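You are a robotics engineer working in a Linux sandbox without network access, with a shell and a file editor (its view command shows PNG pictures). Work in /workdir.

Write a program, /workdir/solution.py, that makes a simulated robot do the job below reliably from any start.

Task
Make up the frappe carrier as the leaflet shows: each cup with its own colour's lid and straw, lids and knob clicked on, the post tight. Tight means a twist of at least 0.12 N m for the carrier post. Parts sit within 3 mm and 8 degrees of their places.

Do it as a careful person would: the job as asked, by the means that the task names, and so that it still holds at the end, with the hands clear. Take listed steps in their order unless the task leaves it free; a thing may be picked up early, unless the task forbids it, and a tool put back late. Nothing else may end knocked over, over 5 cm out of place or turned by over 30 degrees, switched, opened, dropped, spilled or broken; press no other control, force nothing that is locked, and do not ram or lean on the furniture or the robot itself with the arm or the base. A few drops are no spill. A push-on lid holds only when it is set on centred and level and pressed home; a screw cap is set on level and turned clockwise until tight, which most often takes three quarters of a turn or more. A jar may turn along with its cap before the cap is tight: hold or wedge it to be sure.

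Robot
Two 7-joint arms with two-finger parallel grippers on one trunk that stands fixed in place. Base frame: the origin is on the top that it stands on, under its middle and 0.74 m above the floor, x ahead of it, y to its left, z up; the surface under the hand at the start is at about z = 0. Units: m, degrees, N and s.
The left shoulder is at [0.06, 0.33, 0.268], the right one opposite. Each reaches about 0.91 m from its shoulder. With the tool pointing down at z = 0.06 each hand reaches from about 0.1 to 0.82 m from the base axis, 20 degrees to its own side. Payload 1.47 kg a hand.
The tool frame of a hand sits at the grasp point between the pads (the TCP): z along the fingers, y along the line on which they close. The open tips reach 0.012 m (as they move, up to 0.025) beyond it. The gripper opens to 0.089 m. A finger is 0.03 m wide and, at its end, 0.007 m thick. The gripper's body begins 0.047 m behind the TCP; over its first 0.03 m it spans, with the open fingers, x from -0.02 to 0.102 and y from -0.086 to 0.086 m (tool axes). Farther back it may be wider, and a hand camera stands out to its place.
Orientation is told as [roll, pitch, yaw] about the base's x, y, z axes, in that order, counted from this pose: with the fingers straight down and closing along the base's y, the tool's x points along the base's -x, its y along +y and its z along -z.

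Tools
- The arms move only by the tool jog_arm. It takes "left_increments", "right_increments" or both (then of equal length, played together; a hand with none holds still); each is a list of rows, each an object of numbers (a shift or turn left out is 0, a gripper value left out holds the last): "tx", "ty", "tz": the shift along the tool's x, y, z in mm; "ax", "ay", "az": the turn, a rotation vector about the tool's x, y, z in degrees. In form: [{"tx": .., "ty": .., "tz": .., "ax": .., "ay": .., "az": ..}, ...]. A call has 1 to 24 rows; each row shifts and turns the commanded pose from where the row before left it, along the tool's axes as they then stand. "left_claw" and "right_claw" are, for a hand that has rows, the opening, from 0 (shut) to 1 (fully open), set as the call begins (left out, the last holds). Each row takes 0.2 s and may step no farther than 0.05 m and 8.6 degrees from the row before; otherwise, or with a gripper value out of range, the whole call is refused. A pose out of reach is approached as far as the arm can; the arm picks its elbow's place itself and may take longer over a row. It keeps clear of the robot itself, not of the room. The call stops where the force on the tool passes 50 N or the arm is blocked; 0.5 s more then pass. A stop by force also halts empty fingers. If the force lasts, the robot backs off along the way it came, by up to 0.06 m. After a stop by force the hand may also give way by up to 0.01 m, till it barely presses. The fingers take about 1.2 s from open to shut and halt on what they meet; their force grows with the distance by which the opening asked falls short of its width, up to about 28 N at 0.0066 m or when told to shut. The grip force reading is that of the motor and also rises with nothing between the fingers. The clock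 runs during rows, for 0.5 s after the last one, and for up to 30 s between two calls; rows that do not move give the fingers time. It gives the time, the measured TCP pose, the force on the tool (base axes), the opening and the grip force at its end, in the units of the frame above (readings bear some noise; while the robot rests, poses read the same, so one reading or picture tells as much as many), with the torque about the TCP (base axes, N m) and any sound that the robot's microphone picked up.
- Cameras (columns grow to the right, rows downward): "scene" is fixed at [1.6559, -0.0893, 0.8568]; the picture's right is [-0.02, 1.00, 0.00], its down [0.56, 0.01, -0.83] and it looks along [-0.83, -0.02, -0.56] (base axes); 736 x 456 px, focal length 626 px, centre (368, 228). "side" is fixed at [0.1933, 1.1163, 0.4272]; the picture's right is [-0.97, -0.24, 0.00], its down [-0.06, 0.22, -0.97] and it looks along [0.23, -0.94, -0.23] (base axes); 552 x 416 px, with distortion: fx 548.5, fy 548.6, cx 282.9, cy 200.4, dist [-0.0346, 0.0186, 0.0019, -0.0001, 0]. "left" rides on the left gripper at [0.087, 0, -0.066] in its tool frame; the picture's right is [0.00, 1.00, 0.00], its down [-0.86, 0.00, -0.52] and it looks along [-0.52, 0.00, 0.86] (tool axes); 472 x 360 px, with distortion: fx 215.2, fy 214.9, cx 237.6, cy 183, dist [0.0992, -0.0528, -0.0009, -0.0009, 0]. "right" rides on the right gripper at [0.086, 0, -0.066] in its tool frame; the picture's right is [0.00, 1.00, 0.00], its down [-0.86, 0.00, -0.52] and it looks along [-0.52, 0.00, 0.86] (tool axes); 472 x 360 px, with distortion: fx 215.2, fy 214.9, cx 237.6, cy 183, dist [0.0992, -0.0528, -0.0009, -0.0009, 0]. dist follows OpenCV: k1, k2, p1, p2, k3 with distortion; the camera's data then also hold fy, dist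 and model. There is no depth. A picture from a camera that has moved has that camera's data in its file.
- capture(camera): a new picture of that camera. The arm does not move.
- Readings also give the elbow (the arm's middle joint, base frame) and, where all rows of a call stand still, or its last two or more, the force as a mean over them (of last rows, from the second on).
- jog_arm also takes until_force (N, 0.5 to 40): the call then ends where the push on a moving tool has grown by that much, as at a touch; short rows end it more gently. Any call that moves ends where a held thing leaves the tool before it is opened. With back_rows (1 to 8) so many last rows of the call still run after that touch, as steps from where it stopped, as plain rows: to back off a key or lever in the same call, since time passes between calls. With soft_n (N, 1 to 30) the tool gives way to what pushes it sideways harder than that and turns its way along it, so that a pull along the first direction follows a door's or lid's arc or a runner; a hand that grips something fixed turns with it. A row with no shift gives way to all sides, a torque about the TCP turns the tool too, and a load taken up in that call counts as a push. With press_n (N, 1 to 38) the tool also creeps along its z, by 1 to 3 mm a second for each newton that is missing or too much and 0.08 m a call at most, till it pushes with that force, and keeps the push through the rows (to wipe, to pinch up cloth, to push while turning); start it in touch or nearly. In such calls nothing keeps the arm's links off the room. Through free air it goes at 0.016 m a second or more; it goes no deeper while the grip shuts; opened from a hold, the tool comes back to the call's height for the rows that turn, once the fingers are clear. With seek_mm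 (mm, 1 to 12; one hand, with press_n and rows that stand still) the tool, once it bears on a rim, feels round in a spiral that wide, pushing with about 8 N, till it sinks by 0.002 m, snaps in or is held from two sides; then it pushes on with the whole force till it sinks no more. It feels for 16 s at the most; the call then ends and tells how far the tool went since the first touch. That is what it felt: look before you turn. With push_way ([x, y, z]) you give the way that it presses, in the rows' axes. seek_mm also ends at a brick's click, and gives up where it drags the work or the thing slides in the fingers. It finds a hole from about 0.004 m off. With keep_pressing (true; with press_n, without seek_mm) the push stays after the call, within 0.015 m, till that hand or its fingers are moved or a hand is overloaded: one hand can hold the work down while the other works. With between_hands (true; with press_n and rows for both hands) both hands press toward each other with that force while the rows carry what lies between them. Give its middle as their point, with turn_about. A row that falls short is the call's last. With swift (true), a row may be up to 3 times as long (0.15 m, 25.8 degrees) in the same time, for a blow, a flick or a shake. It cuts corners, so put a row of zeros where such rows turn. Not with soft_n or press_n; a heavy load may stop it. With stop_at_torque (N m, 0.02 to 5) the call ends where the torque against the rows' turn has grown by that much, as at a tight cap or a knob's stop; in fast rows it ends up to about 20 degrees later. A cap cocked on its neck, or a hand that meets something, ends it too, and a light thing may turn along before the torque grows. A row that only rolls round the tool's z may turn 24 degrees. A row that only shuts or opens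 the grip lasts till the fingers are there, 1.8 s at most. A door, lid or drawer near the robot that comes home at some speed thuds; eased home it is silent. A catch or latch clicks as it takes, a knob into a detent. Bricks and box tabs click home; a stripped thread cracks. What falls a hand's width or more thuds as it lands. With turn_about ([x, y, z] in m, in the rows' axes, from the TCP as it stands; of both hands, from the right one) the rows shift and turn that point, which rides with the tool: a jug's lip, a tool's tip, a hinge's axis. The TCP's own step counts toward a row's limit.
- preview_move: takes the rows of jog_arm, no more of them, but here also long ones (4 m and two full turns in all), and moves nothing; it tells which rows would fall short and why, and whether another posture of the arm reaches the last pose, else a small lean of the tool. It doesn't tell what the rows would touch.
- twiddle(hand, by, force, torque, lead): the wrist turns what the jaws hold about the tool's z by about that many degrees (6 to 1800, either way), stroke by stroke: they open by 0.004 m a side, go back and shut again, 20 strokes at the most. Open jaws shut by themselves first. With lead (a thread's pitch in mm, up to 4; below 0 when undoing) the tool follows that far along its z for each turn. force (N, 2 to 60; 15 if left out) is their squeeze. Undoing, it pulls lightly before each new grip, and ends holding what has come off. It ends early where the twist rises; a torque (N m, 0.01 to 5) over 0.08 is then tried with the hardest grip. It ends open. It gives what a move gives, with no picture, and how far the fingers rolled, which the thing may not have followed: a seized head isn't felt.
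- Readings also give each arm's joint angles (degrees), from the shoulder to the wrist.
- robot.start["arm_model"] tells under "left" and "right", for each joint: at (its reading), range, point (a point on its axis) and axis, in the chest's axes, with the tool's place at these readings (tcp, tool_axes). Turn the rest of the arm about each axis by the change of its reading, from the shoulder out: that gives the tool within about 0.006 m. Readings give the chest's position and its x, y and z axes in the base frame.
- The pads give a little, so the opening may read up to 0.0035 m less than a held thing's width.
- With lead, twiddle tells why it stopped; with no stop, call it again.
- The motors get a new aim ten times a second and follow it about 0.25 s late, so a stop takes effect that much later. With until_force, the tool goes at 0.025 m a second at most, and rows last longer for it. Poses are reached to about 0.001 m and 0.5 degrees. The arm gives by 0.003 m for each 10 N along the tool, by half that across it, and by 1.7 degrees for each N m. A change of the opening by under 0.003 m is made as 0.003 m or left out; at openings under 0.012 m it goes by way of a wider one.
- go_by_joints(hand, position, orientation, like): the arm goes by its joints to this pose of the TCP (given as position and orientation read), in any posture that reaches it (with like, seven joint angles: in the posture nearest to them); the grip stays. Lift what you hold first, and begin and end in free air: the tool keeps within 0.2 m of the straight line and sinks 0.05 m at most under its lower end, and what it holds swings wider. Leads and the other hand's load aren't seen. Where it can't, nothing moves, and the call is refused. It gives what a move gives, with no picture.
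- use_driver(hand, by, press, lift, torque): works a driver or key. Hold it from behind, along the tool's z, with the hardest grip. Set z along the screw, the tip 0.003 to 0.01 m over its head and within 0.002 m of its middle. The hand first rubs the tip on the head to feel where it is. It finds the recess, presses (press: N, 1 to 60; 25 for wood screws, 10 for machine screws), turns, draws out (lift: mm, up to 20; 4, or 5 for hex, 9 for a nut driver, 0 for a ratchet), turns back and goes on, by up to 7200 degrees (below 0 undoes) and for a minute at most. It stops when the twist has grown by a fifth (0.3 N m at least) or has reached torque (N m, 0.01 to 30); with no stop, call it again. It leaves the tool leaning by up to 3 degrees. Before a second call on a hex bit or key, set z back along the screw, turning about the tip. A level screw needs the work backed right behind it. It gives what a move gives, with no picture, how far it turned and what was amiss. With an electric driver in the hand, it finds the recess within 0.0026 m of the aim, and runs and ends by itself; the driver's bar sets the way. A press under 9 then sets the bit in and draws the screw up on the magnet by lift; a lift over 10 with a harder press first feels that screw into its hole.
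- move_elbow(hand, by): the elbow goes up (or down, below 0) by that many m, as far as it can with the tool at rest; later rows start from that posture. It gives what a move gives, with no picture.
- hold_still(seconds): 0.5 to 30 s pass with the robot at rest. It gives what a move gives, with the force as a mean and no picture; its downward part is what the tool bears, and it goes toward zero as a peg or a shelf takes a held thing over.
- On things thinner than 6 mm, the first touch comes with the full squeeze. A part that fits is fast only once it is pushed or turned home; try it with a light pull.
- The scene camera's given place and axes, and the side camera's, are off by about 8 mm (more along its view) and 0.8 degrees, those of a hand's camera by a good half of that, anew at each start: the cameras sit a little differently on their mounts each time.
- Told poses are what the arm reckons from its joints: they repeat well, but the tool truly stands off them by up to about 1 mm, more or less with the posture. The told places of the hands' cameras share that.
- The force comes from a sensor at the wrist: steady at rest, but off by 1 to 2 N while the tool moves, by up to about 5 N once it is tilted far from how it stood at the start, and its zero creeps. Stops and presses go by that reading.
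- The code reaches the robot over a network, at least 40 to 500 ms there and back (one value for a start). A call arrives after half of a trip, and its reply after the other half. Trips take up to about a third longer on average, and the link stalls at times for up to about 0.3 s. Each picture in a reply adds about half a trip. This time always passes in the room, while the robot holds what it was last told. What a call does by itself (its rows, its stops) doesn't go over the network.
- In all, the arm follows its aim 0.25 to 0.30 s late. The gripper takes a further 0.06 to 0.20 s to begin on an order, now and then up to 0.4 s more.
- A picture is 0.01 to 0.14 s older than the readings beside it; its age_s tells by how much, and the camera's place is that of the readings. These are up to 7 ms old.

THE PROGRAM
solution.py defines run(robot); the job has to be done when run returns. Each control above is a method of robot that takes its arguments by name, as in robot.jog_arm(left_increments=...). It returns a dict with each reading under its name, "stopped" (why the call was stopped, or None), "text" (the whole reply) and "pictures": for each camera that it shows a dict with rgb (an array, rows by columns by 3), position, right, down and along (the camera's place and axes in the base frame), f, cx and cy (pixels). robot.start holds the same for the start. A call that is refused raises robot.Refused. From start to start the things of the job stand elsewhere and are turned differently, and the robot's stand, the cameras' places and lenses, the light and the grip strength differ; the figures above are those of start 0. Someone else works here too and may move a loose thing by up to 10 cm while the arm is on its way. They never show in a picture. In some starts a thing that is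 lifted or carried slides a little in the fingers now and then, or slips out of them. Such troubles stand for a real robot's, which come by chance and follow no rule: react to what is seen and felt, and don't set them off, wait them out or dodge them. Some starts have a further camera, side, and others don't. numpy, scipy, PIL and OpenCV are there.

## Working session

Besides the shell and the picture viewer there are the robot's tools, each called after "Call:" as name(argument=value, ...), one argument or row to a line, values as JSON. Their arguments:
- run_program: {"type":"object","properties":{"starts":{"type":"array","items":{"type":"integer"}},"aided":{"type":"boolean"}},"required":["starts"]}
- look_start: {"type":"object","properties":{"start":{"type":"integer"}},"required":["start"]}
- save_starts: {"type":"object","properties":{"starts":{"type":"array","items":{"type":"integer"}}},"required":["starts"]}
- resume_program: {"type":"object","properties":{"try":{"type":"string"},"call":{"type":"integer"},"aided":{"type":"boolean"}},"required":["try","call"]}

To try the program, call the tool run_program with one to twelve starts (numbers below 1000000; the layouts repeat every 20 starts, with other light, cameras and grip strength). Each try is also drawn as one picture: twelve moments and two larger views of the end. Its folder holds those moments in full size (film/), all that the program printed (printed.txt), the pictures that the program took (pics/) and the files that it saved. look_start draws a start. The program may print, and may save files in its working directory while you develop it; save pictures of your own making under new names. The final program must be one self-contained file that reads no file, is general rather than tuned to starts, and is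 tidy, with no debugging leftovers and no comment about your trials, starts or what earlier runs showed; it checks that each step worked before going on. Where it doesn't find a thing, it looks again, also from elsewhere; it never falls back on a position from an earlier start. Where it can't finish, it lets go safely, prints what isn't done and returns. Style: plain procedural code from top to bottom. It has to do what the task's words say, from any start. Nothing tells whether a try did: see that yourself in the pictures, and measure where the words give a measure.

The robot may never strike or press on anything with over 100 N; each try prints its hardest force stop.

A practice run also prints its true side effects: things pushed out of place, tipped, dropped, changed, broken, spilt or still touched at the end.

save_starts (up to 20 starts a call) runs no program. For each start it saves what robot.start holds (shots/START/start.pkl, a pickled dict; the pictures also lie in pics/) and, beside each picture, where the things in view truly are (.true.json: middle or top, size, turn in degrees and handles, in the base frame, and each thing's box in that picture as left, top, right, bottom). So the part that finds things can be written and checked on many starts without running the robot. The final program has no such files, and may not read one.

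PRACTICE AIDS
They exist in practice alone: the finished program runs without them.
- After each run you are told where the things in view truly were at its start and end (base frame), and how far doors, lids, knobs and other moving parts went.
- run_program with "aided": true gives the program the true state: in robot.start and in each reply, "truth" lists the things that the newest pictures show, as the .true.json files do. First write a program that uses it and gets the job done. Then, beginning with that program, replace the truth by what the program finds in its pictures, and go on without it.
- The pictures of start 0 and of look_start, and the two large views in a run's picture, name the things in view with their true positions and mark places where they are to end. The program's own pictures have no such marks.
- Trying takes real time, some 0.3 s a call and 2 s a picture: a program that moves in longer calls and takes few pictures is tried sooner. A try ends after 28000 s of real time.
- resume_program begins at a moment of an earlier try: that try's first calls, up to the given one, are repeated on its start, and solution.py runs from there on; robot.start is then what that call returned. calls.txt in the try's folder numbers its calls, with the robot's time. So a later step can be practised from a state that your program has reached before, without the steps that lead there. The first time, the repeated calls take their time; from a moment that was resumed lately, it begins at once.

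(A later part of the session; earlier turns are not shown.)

```bash
cd /workdir; cat src/d_look.py
```

```text
# ---------------------------------------------------------------- looking

FLAT_PLAY = (0.02, 0.02, 1e-5, 1e-5, 1e-5, 0.1)


def look(name=None):
    name = name or state['hand']
    picture = state['robot'].capture(camera=name)['pictures'][name]
    view = make_view(name, picture, tool_pose() if name == state['hand'] else None, reading('finger_gap'))
    state['count'] = view['number'] = state['count'] + 1
    if load():
        view['load'] = slices(load())
    elif name == state['hand']:
        state['views'] = state['views'][-13:] + [view]
    return view


def views_of(thing):
    """The pictures taken since the thing last moved."""
    return [view for view in state['views'] if view['number'] > thing['moved']]


def camera_seat():
    """The place of the hand's camera and the way that it looks, in tool axes."""
    start, hand = state['robot'].start, state['hand']
    turn = Rotation.from_euler('xyz', start[hand + '_orientation'], degrees=True).as_matrix() * [-1, 1, -1]
    picture = start['pictures'][hand]
    return np.subtract(picture['position'], start[hand + '_position']) @ turn, picture['along'] @ turn


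def sight_line(point):
    """The direction from the hand's camera to a point."""
    place, turn = tool_pose()
    return unit(point - place - turn @ camera_seat()[0])


def look_at(point, distance, earlier=(), lowest=0.0, tries=3):
    """Takes a picture of a point, from as different a side as it can from those of the earlier pictures."""
    untwist()
    (eye, along), maps = camera_seat(), obstacles()
    leans = np.radians([-30, -15, 0, 15, 0, 15])
    feet = eye + along * distance * np.array([1, 1, 1, 1, 1.3, 1.3])[:, None]
    places, turns = tool_poses(point, UP, feet, -np.column_stack([np.sin(leans), 0 * leans, np.cos(leans)]))
    places[:, 2] = np.maximum(places[:, 2], lowest)
    costs = pose_costs(places - 0.02 * UP, turns, FULL_GAP, {margin: maps[max(margin, 20)] for margin in maps})
    sights = places + turns @ eye - point
    costs += 0.5 * np.linalg.norm(places - reading('position'), axis=1)
    costs += 3 * np.linalg.norm(sights, axis=1) + 2 * (unit(sights)[:, 2] < 0.7)
    costs += 0.7 * (headroom(maps[2], point + sights[:, None] * np.linspace(0.06 / distance, 1, 40)[:, None]) < 0)
    for view in earlier:
        costs += 2 * np.exp(-np.sum((unit(sights) - unit(view['eye'] - point)) ** 2, 1) / 0.25)
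    if not np.isfinite(costs.min()):
        raise RuntimeError('there is no place to look from')
    try:
        travel(places[np.argmin(costs)], turns[np.argmin(costs)], FULL_GAP)
    except RuntimeError:
        if not tries:
            raise
        return look_at(point, distance, earlier, lowest, tries - 1)
    return look()


def look_from_sides(point, distance, count=3, lowest=0.0):
    """Up to so many pictures of a point, each from another side."""
    views = []
    try:
        while len(views) < count:
            views.append(look_at(point, distance, views, lowest))
    except RuntimeError as trouble:
        print(f'Only {len(views)} of {count} pictures were taken: {trouble}')
    return views


def table_spots(step, margin):
    """Spots on the mat, between it and the robot, and within a margin round that."""
    spots = spots_round(things['mat']['p'], 0.8, step)
    spots = spots[(on_top(spots) > -margin) | (inside('mat', spots) > -0.13) & (on_top(spots) > -2 * margin)]
    for x, y, radius, _ in STAND + [(*shoulder(hand)[:2], 0.06, 0) for hand in OTHER]:
        spots = spots[np.linalg.norm(spots - [x, y], axis=1) > radius + 0.015]
    return spots


def adopt(thing, found, views):
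    """Takes over a pose that a search gave, and sharpens it."""
    thing['score'], thing['p'], thing['a'] = found
    fit(thing, views, (0.004, 0.004, 0.001) + (0.1 if tilt(thing['a']) > 1 else 1e-4,) * 3, pivot=middle(thing))
    straws = [things[colour + ' straw'] for colour in COLOURS]
    if thing['kind'] == 'straw' and all(s['p'] is not None and tilt(s['a']) < 10 and not s['placed'] for s in straws):
        feet = np.array([straw['p'] for straw in straws]) * [1, 1, 0]
        if np.abs(feet - feet.mean(0)).max() < 0.07:
            things['rack'].update(p=feet.mean(0), a=np.linalg.svd(feet - feet.mean(0))[2][0])


def find_carrier():
    """Finds the carrier from afar, then from close by, and with it how the cameras sit."""
    carrier = things['carrier']
    for attempt in range(4):
        scene = look('scene')
        score, p, a = search(carrier, [scene], np.tile(spots_round(np.array([0.45, 0.0]), 0.5, 0.01), (12, 1)))
        far = p if score > 0.4 else np.array([0.45, 0.25 * (attempt - 1.5), 0])
        views = [look_at(far, 0.4, lowest=0.36)]
        score, p, a = search(carrier, views, np.tile(spots_round(far, 0.08 if score > 0.4 else 0.35, 0.008), (30, 1)))
        if score > 0.55:
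            carrier['p'], carrier['a'] = p, a
            state['mount']['scene'][:3] = np.clip((p - far) @ scene['axes'], -0.04, 0.04)
            return scene, views
    raise RuntimeError('the carrier is nowhere to be seen')


def find_flat(name, views, spots, axes):
    thing = things[name]
    tries = [search(thing, views, spots, axes=axes())]
    while max(found[0] for found in tries) < 0.45 and len(tries) < 4:
        tries.append(search(thing, views, spots, axes=axes()))
    thing['score'], thing['p'], thing['a'] = max(tries, key=lambda found: found[0])
    fit(thing, views, FLAT_PLAY, (6, 4, 3, 2))


def calibrate(views):
    """Finds how the hand's camera sits on its mount, from four pictures of the carrier."""
    carrier = things['carrier']
    while len(views) < 4:
        views.append(look_at(carrier['p'], 0.3, views, lowest=0.23))
    fit(carrier, views, FLAT_PLAY, (10, 8, 6, 4, 3, 2, 2, 1.5), mount=True)
    if match(carrier, views)[0] < 0.6:
        raise RuntimeError('the pictures of the carrier do not agree')
    balance(views)


def survey():
    """Finds the carrier, the mat and the leaflet, and then the parts."""
    scene, views = find_carrier()
    carrier, mat = things['carrier'], things['mat']
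    fit(carrier, [scene], (1e-5,) * 6, (6, 4, 3, 2), mount=True)
    find_flat('mat', [scene] + views, spots_round(carrier['p'], 0.1, 0.003), lambda: carrier['a'])
    balance([scene])
    spots = np.tile(spots_round(carrier['p'], 0.6, 0.015), (8, 1))
    away = np.arctan2(*(spots - carrier['p'][:2]).T[::-1])
    find_flat('leaflet', [scene] + views, spots, lambda: level(away - np.pi / 2 + random.uniform(-1.1, 1.1, len(spots))))
    calibrate(views)
    look_round()
    for flat, centre in ((mat, carrier['p']), (things['leaflet'], things['leaflet']['p'])):
        find_flat(flat['name'], [scene] + state['views'], spots_round(centre, 0.1, 0.004), lambda: flat['a'])
        fit(flat, state['views'], FLAT_PLAY, (8, 6, 4, 3, 2))
    balance(state['views'])
    find_parts()


def find_parts():
    """Finds all the parts in the pictures taken so far, and gives each milk pot its well."""
    loose = [thing for thing in things.values() if thing['kind'] in SHAPES]
    spots = table_spots(0.004, 0.04)
    for thing in loose:
        found = search(thing, state['views'], spots[inside('mat', spots) > -0.03])
        if found[0] > 0.38:
            adopt(thing, found, state['views'])
    for thing in loose:
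        if thing['p'] is None or match(thing, state['views'])[0] < 0.6:
            found = find(thing, state['views'], spots)
            if found[0] > 0.38:
                adopt(thing, found, state['views'])
    if things['post']['p'] is not None:  # The pin that it stands on stays there.
        state['fixtures'].append((*things['post']['p'][:2], 0.006, 0.022))
    pots = [thing for thing in parts() if thing['kind'] == 'pot']
    wells = min(itertools.permutations(POT_WELLS), key=lambda wells: sum(
        np.linalg.norm(pot['p'] - on_carrier(*well, 0)) for pot, well in zip(pots, wells)))
    for pot, well in zip(pots + [thing for thing in loose if thing['kind'] == 'pot' and thing['p'] is None], wells):
        pot['well'] = well


def look_round(count=3):
    """Takes pictures of both ends of the mat."""
    mat = things['mat']
    for end in sorted((mat['p'] + 0.28 * mat['a'], mat['p'] - 0.28 * mat['a']), key=lambda end: end[1]):
        look_from_sides(end, 0.34, count, 0.23)


def turn_right_way(thing, views, last):
    """A post or straw that lies looks much the same from both ends; in doubt, it fell away from where its foot was."""
    shifts = np.arange(-0.014, 0.0145, 0.001)[:, None] * thing['a']
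    feet = thing['p'] + np.vstack([shifts, shifts + (0.075 + size(thing)[1] / 2) * thing['a']])
    axes = np.repeat([thing['a'], -thing['a']], len(shifts), 0)
    scores = rate(thing, feet, axes, views, [cover(view, thing) for view in views], 300)[0]
    nearer = np.repeat([1, -1], len(shifts)) * np.sign((middle(thing) - last)[:2] @ thing['a'][:2])
    best = np.argmax(scores + nearer * (0.1 if thing['kind'] == 'straw' else 0.004))
    thing['p'], thing['a'] = feet[best], axes[best]


def doubtful(thing, least):
    """Whether a part needs a closer look: it matches poorly, leans or stands on an edge, and hasn't had one yet."""
    rim = thing['p'] + 0.4 * size(thing)[0] * level(np.arange(8) * np.pi / 4)
    uneven = np.ptp(height_at(relief(thing), rim[None])) > 0
    return thing['studied'] <= thing['moved'] and (thing['score'] < least or tilt(thing['a']) > 1 or uneven)


def study(thing):
    """Measures a part from close by and from three sides; tells whether it is there."""
    views = look_from_sides(middle(thing), 0.2)
    if not views:
        return False
    found = find(thing, views, spots_round(middle(thing), 0.03, 0.003), 1)
    adopt(thing, (0, thing['p'], thing['a']), views)
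    thing['score'] = match(thing, views)[0]
    if found[0] > thing['score'] - 0.04:
        adopt(thing, found, views)
    if thing['kind'] in ('post', 'straw') and tilt(thing['a']) > 45:
        turn_right_way(thing, views, thing.get('last', thing['p']))
    thing['studied'] = state['count']
    return thing['score'] > 0.45


def seek(thing):
    """Looks for a part that isn't where it was: first round its last place, then over the whole table."""
    near, thing['moved'], spots = thing['p'] is not None, state['count'], table_spots(0.004, 0.1)
    if near:
        thing['last'] = thing['p']
    for attempt in range(0 if near else 2, 4):
        thing['p'] = None
        if attempt == 0:
            look_from_sides(np.r_[thing['last'][:2], 0.03], 0.3, lowest=0.2)
        if attempt == 2:
            for point in (things['mat']['p'], (things['mat']['p'] + shoulder() * [1, 1, 0]) / 2):
                look_from_sides(point, 0.4, 1, 0.25)
            look_round(2)
        where = spots[np.linalg.norm(spots - thing['last'][:2], axis=1) < 0.2] if attempt < 2 else spots
        if not len(where) or not views_of(thing):
            continue
        review(views_of(thing))
        found = find(thing, views_of(thing), where, 1)
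        if found[0] > (0.45, 0.38, 0.38, 0.3)[attempt]:
            adopt(thing, found, views_of(thing))
            if study(thing):
                return
            spots = spots[np.linalg.norm(spots - middle(thing)[:2], axis=1) > 0.025]
    thing['p'] = None
    raise RuntimeError(f"the {thing['name']} is nowhere to be seen")


def has_moved(thing, views, radius, least):
    """Searches round a part, and follows it if it plainly lies otherwise than was thought."""
    score = match(thing, views)[0]
    found = find(thing, views, spots_round(middle(thing), radius, 0.003), len(views) > 1)
    otherwise = np.linalg.norm(found[1] - thing['p']) > 0.012 or found[2] @ thing['a'] < 0.98
    if otherwise and found[0] > max(least, score + 0.1):
        thing['moved'], thing['placed'] = views[0]['number'] - 1, False
        adopt(thing, found, views)
        return True
    return False


def review(views, target=None):
    """Follows other parts that these pictures show to have moved; one picture serves only for loose, standing ones."""
    several = len(views) > 1
    if several:
        measure_carrier(views)
    for thing in parts():
        near = any(np.linalg.norm(middle(thing) - view['eye']) < 0.45 for view in views)
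        if near and thing is not target and (not thing['placed'] or several and not is_fast(thing)):
            score, sight = match(thing, views)
            if sight > 0.7 and score < 0.22:
                if not has_moved(thing, views, 0.13, 0.58) and several and sight > 1.5 and score < 0.12:
                    thing.update(score=0, moved=state['count'], placed=False)
            elif sight > 1.2 and score < 0.75 * PLAIN[thing['kind']] and thing['placed']:
                has_moved(thing, views, 0.015, 0.5)


def locate(thing):
    """Measures a loose part from the hand's pose above it; tells whether the hand is still in place to take it."""
    view, (p, a) = look(), (thing['p'], thing['a'])
    review([view], thing)
    fit(thing, [view], (0.004, 0.004, 1e-4, 1e-4, 1e-4, 1e-4), (6, 4, 2))
    thing['score'] = match(thing, [view])[0]
    if thing['score'] > 0.4 and np.linalg.norm(thing['p'] - p) < 0.008:
        fit(thing, [view], (0.003, 0.003, 3e-4) + (0.01 if tilt(a) > 1 else 1e-4,) * 3, pivot=middle(thing))
        return not doubtful(thing, 0.62)
    thing['p'], thing['a'] = p, a
    found = search(thing, [view], spots_round(middle(thing), 0.13, 0.003))
    if found[0] > 0.55 and np.linalg.norm(found[1] - p) > 0.006:
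        thing['moved'] = view['number'] - 1
        adopt(thing, found, [view])
    elif thing['faint'] and thing['studied'] > thing['moved']:
        return True
    else:  # It may just show badly from here.
        thing['faint'] = study(thing) and np.linalg.norm(thing['p'] - p) < 0.005
        if thing['score'] <= 0.45:
            seek(thing)
    return False


def ends_at(straw, view, hidden, feet, axes):
    """From 0 to 1, how plainly the straw's colour reaches just as far as these feet."""
    sight = unit(view['eye'] - feet)
    across = np.cross(np.cross(axes, sight), axes)
    step = 0.0028 * axes / np.maximum(np.linalg.norm(across, axis=1, keepdims=True), 0.2)
    pixels = project(view, (feet + size(straw)[0] * unit(across))[:, None] + step[:, None] * np.array([[1], [2], [-1], [-2]]))
    own = has_paint(view, pixels, straw['colour'])
    return np.where(sample(hidden, pixels, 9).max(1) > feet[:, 2], 0.5, own[:, :2].mean(1) * (1 - own[:, 2:].mean(1)))


def measure_grip(thing, view, lifted=True):
    """Measures how the part sits between the fingers, allowing for a slide or a swivel; tells how well that fits."""
    place, turn = view['tool']
    pivot, hidden = place + turn[:, 2] * (finger_reach(thing['width']) - 0.008), cover(view, thing)
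    across = unit(np.cross(turn[:, 1], UP))
    slides = np.array([0.003 * across, 0.008 * np.cross(turn[:, 1], across), 0.001 * turn[:, 1]])
    hangs = lifted and abs((middle(thing) - pivot) @ across) < 0.012  # Then its weight makes it slide rather than swivel.
    unlikely = (0.06, 0.03 if lifted else 0.06, 0.02, 0.08 if hangs else 0.05)
    play = 0.05 if thing['kind'] == 'straw' else 0.2  # A straw's swivel shows only at its foot.
    slips = np.outer(np.maximum(0, np.arange(-6, 4.2 * lifted, 0.1)), [0, 1, 0, 0])
    for spread, count in ((1, 3600), (0.35, 900), (0.12, 450)):
        noise = random.normal(size=(count, 4)) * spread * random.choice([0, 0.5, 1, 1.4], (count, 4))
        slips = np.vstack([slips, np.resize(slips, (count, 4)) + noise])
        swivel = turned(play * slips[:, 3:] * turn[:, 1])
        feet, axes = pivot + swivel @ (thing['p'] - pivot) + slips[:, :3] @ slides, swivel @ thing['a']
        scores, sight = rate(thing, feet, axes, [view], [hidden], 120)
        if thing['kind'] == 'straw':
            scores *= 0.6 + 0.4 * ends_at(thing, view, hidden, feet, axes)
        if thing['kind'] == 'post':  # Its sides look the same however far it has slid.
            top, shown = rate(dict(thing, kind='post top'), feet, axes, [view], [hidden], 60)
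            scores += 0.6 * (top - 0.35) * shown
        best = np.argsort(np.abs(slips) ** 0.7 @ unlikely - scores * sight / (sight + 0.05))[:6]
        slips = slips[best]
    thing['p'], thing['a'] = feet[best[0]], axes[best[0]]
    fit(thing, [view], (0.001, 0.0005, 0.001, 0.01, play / 10, 0.01), axes=turn, pivot=pivot)
    thing['held'], view['load'] = ((thing['p'] - place) @ turn, thing['a'] @ turn), slices(thing)
    return match(thing, [view])[0]


def measure_carrier(views):
    """Brings the carrier's pose up to date, and with it that of the parts on it."""
    carrier = things['carrier']
    placed = [(thing, (thing['p'] - carrier['p']) @ frame(carrier)) for thing in parts() if thing['placed']]

    def take_along():
        for thing, local in placed:
            thing['p'] = on_carrier(*local)

    before = carrier['p'], carrier['a']
    fit(carrier, views, (0.002, 0.002, 1e-5, 1e-5, 1e-5, 0.01), (4, 2, 1.5))
    take_along()
    score, sight = match(carrier, views)
    if score < 0.45 and sight > 0.1:
        spots = np.tile(spots_round(before[0], 0.12, 0.004), (4, 1))
        found = search(carrier, views, spots, axes=unit(before[1] + random.normal(size=(len(spots), 3)) * [0.2, 0.2, 0]))
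        carrier['p'], carrier['a'] = found[1:] if found[0] > max(0.45, score + 0.1) else before
        take_along()
        fit(carrier, views, (0.002, 0.002, 1e-5, 1e-5, 1e-5, 0.01))
        take_along()
```

```bash
cd /workdir; sed -n 1,280p src/e_job.py
```

```text
# ---------------------------------------------------------------- taking and putting

def seat_of(thing):
    """The part that this one is set on; None if that is the carrier."""
    below = {'knob': 'post', 'lid': thing['colour'] + ' cup', 'straw': thing['colour'] + ' lid'}
    return things[below[thing['kind']]] if thing['kind'] in below else None


def goal(thing):
    """Where the part's foot belongs, and how far above that it begins to go in."""
    kind, below = thing['kind'], seat_of(thing)
    if kind == 'post':
        return on_carrier(0, 0, SLABS['carrier'][2]), 0.011
    if kind == 'knob':
        return below['p'] + 0.15 * below['a'], 0.012
    if kind == 'lid':
        return below['p'] + (size(below)[1] - LID_OVERLAP) * below['a'], LID_OVERLAP
    if kind == 'straw':
        top = below['p'] + size(below)[1] * below['a']
        return np.r_[top[:2], WELL_FLOOR + FLOOR], top[2] - WELL_FLOOR - FLOOR
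    well = thing['well'] if kind == 'pot' else {**CUP_WELLS, **TIN_WELLS}[thing['colour']]
    return on_carrier(*well, WELL_FLOOR), SLABS['carrier'][2] - WELL_FLOOR


def proper_holds(kind):
    """Holds square across a part: its foot and axis in tool axes, its width, a cost, and whether it can go in so."""
    leans = [sign * lean for lean in (0, 10, 20, 30, 45, 60, 75, 90, 110, 120, 135, 150, 165, 180) for sign in (1, -1)][1:-1]
    for (rank, (height, width, depth)), lean in itertools.product(enumerate(GRIPS[kind]), leans):
        axis = -np.array([np.sin(np.radians(lean)), 0, np.cos(np.radians(lean))])
        fitting = rank < 2 and abs(lean) <= LEANS[kind]
        for aside in (0, 0.008, -0.008) if rank < 2 or abs(lean) > 90 else (0,):
            cost = abs(lean) / 100 * fitting + 0.25 * rank + 0.3 * (aside != 0) + 3 * (kind == 'post' and (lean, aside) != (0, 0))
            yield [aside, 0, finger_reach(width) - depth] - height * axis, axis, width, cost, fitting


def makeshift_holds(kind):
    """The same for shallow holds, holds askew and holds from end to end, which only get a part out of a tight spot."""
    slants = [(skew, lean) for skew in (0, 20, -20) for lean in range(0, 360, 20)]
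    slants += [(skew, lean) for skew in (70, -70) for lean in range(0, 360, 90)] + [(90, 0), (-90, 0)]
    for (skew, lean), aside, depth in itertools.product(np.radians(slants), (0, 0.008, -0.008), (0.006, 0.002)):
        axis = np.array([np.cos(skew) * np.sin(lean), np.sin(skew), np.cos(skew) * np.cos(lean)])
        foot = [aside, 0, -depth] - axis * SHAPES[kind][-1, 1] / 2
        points = (foot + rings(piece_rims(kind, 0.004), axis, 24)).reshape(-1, 3)
        sides = np.percentile(points[(np.abs(points[:, 0]) < 0.015) & (points[:, 2] < 0.001), 1], [0, 100])
        width = np.ceil(np.ptp(sides) / 0.002) * 0.002
        if width < FULL_GAP - 0.007:
            cost = MAKESHIFT + abs(np.sin(2 * skew)) + 30 * abs(aside) - 200 * (depth - 0.006)
            yield foot + [0, -sides.mean(), finger_reach(width)], axis, width, cost, False


@functools.lru_cache(None)
def holds(kind):
    """All holds that leave room for the part in the hand: foot, axis, width, opening, cost and whether it can go in so."""
    ways, (radii, heights) = [], SHAPES[kind][1:-1].T
    for foot, axis, width, cost, fitting in itertools.chain(proper_holds(kind), makeshift_holds(kind)):
        points = np.vstack(hand_points(round(width, 3))) - foot
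        along = points @ axis
        thickness = np.interp(along - 0.001 * (cost < MAKESHIFT), heights, radii, -1, -1)
        if np.min(np.linalg.norm(points - along[:, None] * axis, axis=1) - thickness) > -0.0015:
            ways.append((foot, axis, width, min(width + 0.014, FULL_GAP), cost, fitting))
            ways.append((foot, axis, width, width + 0.007, cost + 1, fitting))
    return [np.array(column) for column in zip(*ways)]


def hold_costs(thing, p, a, maps, wanted=True):
    """For each way to hold the part at this pose: the cost of the best tool pose, and that pose."""
    feet, axes, _, gaps, _, _ = holds(thing['kind'])
    places, turns = tool_poses(p, a, feet, axes)
    costs = np.full(len(places), np.inf)
    for gap in np.unique(gaps[np.broadcast_to(wanted, len(gaps))]):
        chosen = np.repeat(wanted & (gaps == gap), 24)
        costs[chosen] = pose_costs(places[chosen], turns[chosen], gap, maps)
    best = np.arange(len(feet)) * 24 + costs.reshape(-1, 24).argmin(1)
    return costs[best], places[best], turns[best]


def free_spots(thing, maps):
    """A few level, open spots within easy reach where the part can be set down, the best first."""
    spots = table_spots(0.02, 0)
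    near, far = (spots[:, None] + radius * level(np.arange(12) * np.pi / 6)[:, :2] for radius in (0.05, 0.09))
    floor = height_map(thing)
    costs = np.linalg.norm(spots - thing['p'][:2], axis=1) + 4 * np.clip(0.12 - on_top(spots), 0, 1)
    costs += 0.4 * (height_at(maps[48], near).max(1) > 0.009) + 0.4 * np.mean(height_at(maps[48], far) > 0.009, 1)
    costs += 0.3 * (np.ptp(height_at(floor, far), axis=1) > 0) * (size(thing)[1] > 0.09)
    for hand in {state['hand'], 'right'}:
        costs += 4 * np.clip(np.abs(np.linalg.norm(spots - shoulder(hand)[:2], axis=1) - 0.47) - 0.12, 0, 1)
    costs[(height_at(maps[48], spots[None])[0] > 0.009) | (np.ptp(height_at(floor, near), axis=1) > 0)] = np.inf
    chosen = []
    while np.isfinite(costs.min()) and len(chosen) < 3:
        chosen.append(spots[np.argmin(costs)])
        costs[np.linalg.norm(spots - chosen[-1], axis=1) < 0.09] = np.inf
    return chosen


def leaning(degrees, headings):
    return np.cos(np.radians(degrees)) * UP + np.sin(np.radians(degrees)) * level(headings)


def resting_poses(thing, maps):
    """How the part can be left at the free spots: its foot and axis as it is let go, and the tilt that it settles at."""
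    spots, floor, stops = free_spots(thing, maps), relief(thing), []
    for (lean, settled), spot in itertools.product(RELEASES[thing['kind']], spots):
        toward_arm = np.arctan2(*(shoulder()[:2] - spot)[::-1])
        axes = leaning(lean, toward_arm + np.radians([0, 60, -60, 120, -120, 180] if lean % 180 else [0]))
        flat = np.full_like(floor, height_at(floor, spot[None, None])[0, 0])
        feet, hemmed_in = (rest(thing, np.tile(spot, (len(axes), 1)), axes, heights) for heights in (flat, maps[20]))
        stops += [(feet[i], axes[i], settled) for i in np.flatnonzero(hemmed_in[:, 2] < feet[:, 2] + 0.001)]
    return stops


def plan(thing):
    """How to take a part: the tool's pose, the part's width, the opening, and where to leave it if it can't go straight in.

    Only the right hand puts a part in, and only the one that is due; else it is just moved. None if there is no way.
    """
    maps, final = obstacles(thing), state['hand'] == 'right' and thing is state['due']
    _, _, widths, gaps, own, fitting = holds(thing['kind'])
    for wanted in (fitting & (gaps > widths + 0.01), own < MAKESHIFT):
        onward = own + (hold_costs(thing, goal(thing)[0], UP, maps, fitting & wanted)[0] if final else np.inf)
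        here, places, turns = hold_costs(thing, thing['p'], thing['a'], maps, wanted)
        if np.isfinite((here + onward).min()):
            break
    if np.isinf(here.min()):  # The hand and the arm have to make do with less room.
        here, places, turns = hold_costs(thing, thing['p'], thing['a'], {**maps, 8: maps[4], 48: maps[48] - 0.02})
    stops, known, remaining = [None] * len(own), {}, {}
    indirect = np.isfinite(here.min()) and np.isinf((here + onward).min())
    for n, stop in 3 * list(enumerate(resting_poses(thing, maps))) if indirect else []:  # Each round allows for one more stop.
        if n not in known:
            known[n] = hold_costs(thing, *stop[:2], maps, (own < MAKESHIFT) | np.isfinite(here))[0]
        rest_of_way = remaining.get(stop[2], np.inf)
        if abs(tilt(stop[1]) - stop[2]) < 1:
            rest_of_way = (known[n] + onward).min() if final else 0
            remaining[stop[2]] = min(remaining.get(stop[2], np.inf), rest_of_way)
        for i in np.flatnonzero(own + known[n] + rest_of_way < onward):
            onward[i], stops[i] = own[i] + known[n][i] + rest_of_way, stop
        if np.isfinite((here + onward).min()):
            break
    best = np.argmin(here + onward)
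    return (places[best], turns[best], widths[best], gaps[best], stops[best]) if np.isfinite((here + onward)[best]) else None


def plan_with(hand, thing):
    working, state['hand'] = state['hand'], hand
    way = plan(thing)
    state['hand'] = working
    return way


def change_to(hand):
    """Parks the working hand and brings in the other one."""
    if hand != state['hand']:
        go_ready()
        park()
        state['hand'] = hand
        go_by_joints(*ready_pose())
    if not state['mount'][hand].any():
        calibrate([])


def in_the_way(thing):
    """A part that can be moved and that keeps the right hand from this one or from its place; None if there is none.

    If that part is in its place, it has to be put back before this one is due again.
    """
    def distance(other):
        return min(np.linalg.norm((middle(other) - point)[:2]) for point in (middle(thing), goal(thing)[0])[:2 - other['placed']])

    loose = [other for other in parts()
             if other is not thing and not is_fast(other) and (other['kind'] != 'straw' or tilt(other['a']) > 10)]
    for other in sorted(sorted(loose, key=distance)[:4], key=lambda other: other['placed']):
        p, other['p'] = other['p'], None
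        state['due'] = None if other['placed'] else thing
        helps = plan_with('right', thing)
        other['p'] = p
        if helps and plan_with('right', other):
            return other
    return None


def choose_hand(thing):
    """Changes over to a hand that can take the part, the right one if it can, and returns its plan; None if neither can."""
    for hand in ('right', 'left'):
        way = plan_with(hand, thing)
        if way:
            change_to(hand)
            return way
    return None


def hover(thing):
    """Brings the open hand over a part that it has in sight; returns where to grip it, and where to set it down first."""
    for attempt in range(6):
        if thing['p'] is None or doubtful(thing, 0.62 if attempt else 0.5) and not study(thing):
            seek(thing)
        way = choose_hand(thing)
        if not way:
            other = thing is state['due'] and in_the_way(thing)
            if not other:
                seek(thing)
                raise RuntimeError(f"there is no way to take the {thing['name']}")
            set_down(other, take(other))
            continue
        place, turn, thing['width'], thing['gap'], stop = way
        untwist()
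        travel(place + sidestep(turn) + 0.06 * UP, turn, thing['gap'])
        before = thing['p'], thing['a']
        if locate(thing):
            twist = turned(np.cross(before[1], thing['a']))
            return thing['p'] + twist @ (place - before[0]), twist @ turn, stop
    raise RuntimeError(f"the {thing['name']} can't be made out")


def grip(thing, place, turn):
    """Comes down on a part and shuts the fingers; tells what went wrong, if anything did."""
    follow([(place + sidestep(turn) + 0.055 * UP, turn)])
    follow([(place + share * (sidestep(turn) + 0.025 * UP), turn) for share in (1, 0.48)], step=0.005, until_force=5)
    if reading('position')[2] < place[2] + 0.016:
        follow([(place, turn)], step=0.003, until_force=5)
    if reading('position')[2] > place[2] + 0.003:
        return f"the fingers met something on their way to the {thing['name']}"
    set_gap(0)
    if not 0.5 * thing['width'] < reading('finger_gap') + 0.001 < thing['width'] + 0.005:
        return f"the fingers did not close on the {thing['name']}"
    planned, now = (np.array([thing['p'] - p, thing['a']]) @ axes for p, axes in ((place, turn), tool_pose()))
    foot, axis = np.where([0, 1, 0], planned, now)  # The fingers centre it.
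    thing['held'] = foot, unit(axis)
    if thing['kind'] != 'straw' and measure_grip(thing, look(), lifted=False) < 0.3:  # The pads would shade a straw's end.
        thing['held'] = None
        return f"what the fingers held doesn't look like the {thing['name']}"
    return None


def ease_out(thing):
    """Shifts the gripped part out from under the rims of what stands beside it, which it would catch on its way up."""
    shifts, points = spots_round(np.zeros(2), 0.012, 0.002), slices(thing).reshape(-1, 3)
    caught = height_at(obstacles()[4], points[:, :2] + shifts[:, None]) > points[:, 2] + 0.035
    shift = shifts[np.argmin(caught.sum(1) + 100 * np.linalg.norm(shifts, axis=1))]
    if np.linalg.norm(shift) > 0.001:
        place, turn = tool_pose()
        follow([(place + np.r_[shift, 0.003], turn)], step=0.002, until_force=3)


def take(thing):
    """Grips a part and lifts it off; returns where it has to be set down first, if anywhere."""
    place, turn, stop = hover(thing)
    thing.update(moved=state['count'], placed=False, faint=False)
    trouble = grip(thing, place, turn)
    if trouble:
        thing.update(score=0, moved=state['count'])
        state['barred'].append((state['hand'], place, turn, 0.7))
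        let_go(thing)
        raise RuntimeError(trouble)
    if thing['kind'] in ('post', 'straw') and tilt(thing['a']) < 20:
        expect(rise(0.04, step=0.008))
    else:
        ease_out(load())
    return stop


def aim(thing, p, a):
    """The tool's pose, nearest to its present one, that puts the held part's foot at p and its axis along a."""
    turn = tool_pose()[1]
    axis = np.cross(turn @ thing['held'][1], a)
    turn = turned(unit(axis) * np.arcsin(min(1, np.linalg.norm(axis)))) @ turn
    return p - turn @ thing['held'][0], turn


def carry(thing, p, a, height):
    """Takes the held part to this height over a pose, with the hand turned so that it can come down; False if it can't."""
    places, turns = tool_poses(p, a, *(np.array([value]) for value in thing['held']))
    costs = pose_costs(places + 0.003 * UP, turns, thing['gap'], obstacles())
    costs += 0.05 * (1 - turns[:, :, 0] @ tool_pose()[1][:, 0])
    if np.isfinite(costs.min()):
        place, turn = places[np.argmin(costs)] + height * UP, turns[np.argmin(costs)]
        if np.linalg.norm(place - reading('position')) > 0.012 or np.trace(turn.T @ tool_pose()[1]) < 2.99:
            travel(place + 0.025 * UP, turn)
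        if follow([(place, turn)], step=0.005, until_force=5):  # It hangs lower than was thought.
            expect(rise(0.012, step=0.004))
```

```bash
cd /workdir; sed -n 281,560p src/e_job.py
```

```text
    return np.isfinite(costs.min())


def let_go(thing):
    """Opens the fingers and takes the hand up from the part."""
    load()
    thing['held'], thing['moved'] = None, state['count']
    set_gap(thing['gap'])
    place, turn = tool_pose()
    expect(follow([(place + sidestep(turn) + height * UP, turn) for height in (0.025, 0.06)], step=0.0125))


def lay_flat(lid):
    """Swings a lid that stands on its rim down about that point, so that it swivels between the pads."""
    (place, turn), pivot = tool_pose(), load()['p'] + GRIPS['lid'][2][0] * lid['a']
    edge, hinge = lid['p'] + rings(SHAPES['lid'], lid['a'])[1, 0], unit(np.cross(lid['a'], UP))
    poses = []
    for share in np.linspace(0.05, 1, 16):
        arm = turned(hinge * np.radians(tilt(lid['a']) - 25) * share) @ (pivot - edge)
        back = turned(-0.4 * share * swing(turn, place)[:3])
        poses.append((edge + arm + back @ (place - pivot) - 0.0015 * UP, back @ turn))
    follow(poses, until_force=22)


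def set_down(thing, stop=None):
    """Leaves the held part at a free spot; a little above it if the fingers reach lower than the part."""
    for short, (p, a, settled) in itertools.product((0, 0.015), ([stop] if stop else []) + resting_poses(thing, obstacles())):
        if carry(thing, p + short * UP, a, 0.025):
            measure_grip(thing, look())
            follow([aim(thing, p + (short + 0.012) * UP, a)], step=0.005, until_force=4)
            follow([aim(thing, p - 0.005 * UP, a)], step=0.0015, until_force=2.5)
            if tilt(a) > settled + 60:
                lay_flat(thing)
            let_go(thing)
            axis = leaning(settled, np.arctan2(a[1], a[0]))
            thing.update(p=rest(thing, middle(thing)[None, :2], axis[None], relief(thing))[0], a=axis, last=p)
            return
    raise RuntimeError(f"there is no free spot for the {thing['name']}")


def line_up(thing):
    """Brings the held part right over its seat, going by pictures of both; False if the grip doesn't allow it."""
    clear = {'lid': 0.035, 'knob': 0.035, 'straw': 0.085}.get(thing['kind'], 0.014)
    for _ in range(5):
        p, depth = goal(thing)
        if tilt(-thing['held'][1]) > LEANS[thing['kind']] or not carry(thing, p, UP, depth + clear):
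            return False
        if thing['kind'] == 'straw':  # Its foot would not show against the lid.
            follow([aim(thing, thing['p'] + 0.018 * unit(sight_line(thing['p']) * [1, 1, 0]), UP)], step=0.006, until_force=4)
        view, expected = look(), thing['p']
        held = measure_grip(thing, view)
        measure_carrier([view])
        if seat_of(thing):
            fit(seat_of(thing), [view], (0.0015, 0.0015, 1e-4, 1e-4, 1e-4, 1e-4))
        change = np.linalg.norm(goal(thing)[0] - p) + np.linalg.norm(thing['p'] - expected)
        if held > 0.3 and change < 0.005 and tilt(thing['a']) < 4:
            return True
    return False


def feel_for_seat(thing):
    """Dips the held part where its seat most likely is, until it goes in; returns that place, or None.

    Each touch rules out the places near it, and on a chamfer its height tells how far off the seat is.
    """
    (p, depth), (play, chamfer), side = goal(thing), SEATS[thing['kind']], tool_pose()[1][:, 1]
    grid = np.mgrid[-0.008:0.008:65j, -0.008:0.008:65j].transpose(1, 2, 0)
    seats = p + grid @ [np.cross(side, UP), side]
    belief, levels, above = (1 + np.sum((grid / (0.0016, 0.0009)) ** 2, 2)) ** -2, [], depth
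    for _ in range(14):
        fits = 0.02 + np.exp(-0.5 * len(levels) * np.var(levels, 0) / 0.0003 ** 2) if levels else 1
        spot = seats.reshape(-1, 3)[np.argmax(cv2.GaussianBlur(belief * fits, (0, 0), play / 0.0004))]
        for height, step in ((0.008, 0.005), (0.003, 0.002)):
            follow([aim(thing, spot + (max(above, depth) + height) * UP, UP)], step=step, until_force=4)
        follow([aim(thing, spot + (depth - 0.008) * UP, UP)], step=0.0012, until_force=3)
        above = load()['p'][2] - p[2]
        if above < depth + (0.004 if thing['kind'] == 'lid' else -0.004):
            return spot
        if above > depth + 0.012:
            break
        if not chamfer and not levels:  # The foot lies nearer or farther on the line of sight than was thought.
            sight = sight_line(thing['p'])
            seats = seats + (above - depth) * sight * [1, 1, 0] / min(sight[2], -0.5)
        misses = np.linalg.norm((seats - thing['p'])[..., :2], axis=2)
        belief = belief * (1 - 0.98 * np.exp(-(misses / play) ** 4))
        levels.append(above - np.minimum(misses, play + chamfer) * (chamfer > 0))
    return None


def lower(thing):
    """Lets the held part down into its seat; tells whether it went far enough."""
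    spot = feel_for_seat(thing)
    if spot is None:
        return False
    touched = thing['kind'] == 'straw' and follow([aim(thing, spot + 0.008 * UP, UP)], step=0.005, until_force=4)
    if not touched and not follow([aim(thing, spot - 0.004 * UP, UP)], step=0.0012, until_force=3) and thing['kind'] in FASTENED:
        return False
    return load()['p'][2] - spot[2] < {'lid': 0.012, 'straw': 0.06}.get(thing['kind'], 0.007)


def press():
    """Pushes down, harder each time, until a click is heard; tells whether one was."""
    for force in (13, 20, 28, 36):
        if not state['clicked']:
            rise(-0.006 - 0.0006 * force, step=0.0012, until_force=force)
    rise(min(0.012, max(0, reading('contact_force')[2]) * 0.0003), step=0.003)
    return state['clicked']


def press_knob(knob):
    """Pushes the knob home with the shut fingers: it takes more than the pads can hold it against."""
    turn = upright_tool(swing(*tool_pose()[::-1])[3])
    touch = knob['p'] + (size(knob)[1] + finger_reach(0)) * UP
    expect(follow([(touch + 0.03 * UP, turn)], step=0.01, claw=0))
    set_gap(0)
    follow([(touch - 0.005 * UP, turn)], step=0.002, until_force=3)
    home = press()
    expect(rise(0.06, step=0.012, claw=knob['gap']))
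    return home


def tighten(post):
    """Screws the held post down until the wrist feels it tight; the fingers end open."""
    load()
    post['held'] = None
    for turn in (1000, 120, 120, 120, 120, 120, 120):
        stopped = str(call('twiddle', hand=state['hand'], by=turn, lead=1.25, torque=0.17)['stopped'])
        if 'torque asked' in stopped or 'nothing' in stopped:
            break
    return 'torque asked' in stopped


def measure_seat(thing, views):
    """Measures a part that was let go at its goal; tells how well it fits there."""
    measure_carrier(views[-1:])
    p = goal(thing)[0]
    thing['p'], thing['a'] = p, UP
    fit(thing, views, (0.003, 0.003, 0.001, 0.01, 0.01, 0.01), (4, 3, 2, 1.5))
    if np.linalg.norm(thing['p'] - p) > 0.004 or tilt(thing['a']) > 5 or thing['kind'] in ('post', 'knob'):
        thing['p'], thing['a'] = p, UP
    return match(thing, views)[0]


def sits(thing):
    """Looks whether a part stands in its place; where a picture leaves a doubt, from more sides."""
    views, thing['placed'] = [look()], True
    while measure_seat(thing, views) < PLAIN[thing['kind']]:
        if len(views) == 3:
            thing.update(score=match(thing, views)[0], placed=False)
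            return not has_moved(thing, views, 0.12, 0.45) and thing['score'] > 0.6 * PLAIN[thing['kind']]
        views.append(look_at(middle(thing), 0.22, views))
    return True


def put_in(thing):
    """Puts the held part in its place and makes it fast; False if it has to be gripped anew first."""
    kind = thing['kind']
    for _ in range(3):
        if not line_up(thing):
            return False
        state['clicked'] = False
        if lower(thing) and (kind != 'lid' or press()):
            break
        print(f"The {thing['name']} did not go in; trying again.")
        expect(rise(goal(thing)[1] + 0.01, step=0.008))
    else:
        return False
    foot, axis = thing['held']
    in_line = tilt(-axis) < 4 and np.linalg.norm(np.cross(foot, axis)) < 0.004
    fast = kind == 'lid' or kind == 'post' and in_line and tighten(thing)
    let_go(thing)
    if fast or kind == 'knob' and press_knob(thing):
        thing['placed'] = True
        measure_seat(thing, [look()])
    elif kind not in ('post', 'knob'):
        thing['placed'] = sits(thing)
    return True


def recover():
    """After a mishap: frees the hand, keeping a part that it still holds, and looks for one that fell."""
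    thing = load()
    call('hold_still', seconds=1)
    if not thing:
        set_gap(reading('finger_gap') + 0.012)
        rise(np.clip(0.25 - reading('position')[2], 0.01, 0.07), step=0.012)
    elif reading('finger_gap') > 0.4 * thing['width']:
        rise(0.04, step=0.01)
    else:
        thing['held'], thing['moved'] = None, state['count']
        over_seat = thing is state['due'] and np.linalg.norm((thing['p'] - goal(thing)[0])[:2]) < 0.012
        rise(0.05, step=0.02, claw=thing['gap'])
        seated = over_seat and sits(thing)
        thing['placed'] = seated and thing['kind'] not in FASTENED
        if not seated:
            seek(thing)


def give_up():
    """Leaves a part that the hand still holds at a free spot, or else on what is below it."""
    thing = load()
    try:
        if thing:
            set_down(thing)
    except TROUBLES:
        if load():
            rise(-reading('position')[2], step=0.005, until_force=3)
            let_go(thing)


def bring(thing):
    """Brings one part to its place, by way of free spots where the grip has to change."""
    mishap = False
    for _ in range(14):
        state['due'] = thing
        try:
            if mishap:
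                mishap = False
                recover()
            else:
                stop = None if load() else take(thing)
                if stop or load() is not thing or state['hand'] == 'left':
                    set_down(load(), stop)
                elif not put_in(thing):
                    set_down(thing)
                    look_over()
        except TROUBLES as trouble:
            print(f"{thing['name']}: {trouble}")
            mishap = True
        if thing['placed'] or not mishap and next_part()['kind'] != thing['kind']:
            break
    give_up()


def next_part():
    """The part whose turn it is: of the first kind that isn't done, the one tried least. None if all are in place."""
    waiting = [thing for kind in SHAPES for thing in things.values() if thing['kind'] == kind and not thing['placed']]
    return min((thing for thing in waiting if thing['kind'] == waiting[0]['kind']), key=lambda thing: thing['tries'], default=None)


def look_over():
    """Looks from three sides whether all that was put in is still in place; what was fastened can't be mended."""
    views = look_from_sides(on_carrier(0, 0, 0.06), 0.3, lowest=0.25)
    review(views)
    for thing in filter(is_fast, parts()):
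        score, sight = match(thing, views)
        if sight > 1.5 and score < 0.1:
            thing.update(placed=False, tries=TRIES)


def run(robot):
    state.update(robot=robot, reply=robot.start, count=0, views=[], barred=[], fixtures=list(STAND), clicked=False,
                 mount={name: np.zeros(6) for name in ('left', 'right', 'scene')},
                 white={name: np.array([133.0, 122.0, 110.0]) for name in ('left', 'right', 'scene')})
    list_things()
    try:
        for state['hand'] in ('right', 'left'):
            rise(max(0, 0.4 - reading('position')[2]))
        park()
        state['hand'] = 'right'
        go_by_joints(*ready_pose())
        survey()
        while next_part() and next_part()['tries'] < TRIES:
            thing = next_part()
            thing['tries'] += 1
            bring(thing)
            if not next_part():
                look_over()
        travel(*ready_pose())
    except TROUBLES as trouble:
        print(f'Stopping: {trouble}')
    missing = [thing['name'] for thing in things.values() if thing['kind'] in SHAPES and not thing['placed']]
    print('Not done: ' + ', '.join(missing) if missing else 'All parts are in place.')
```

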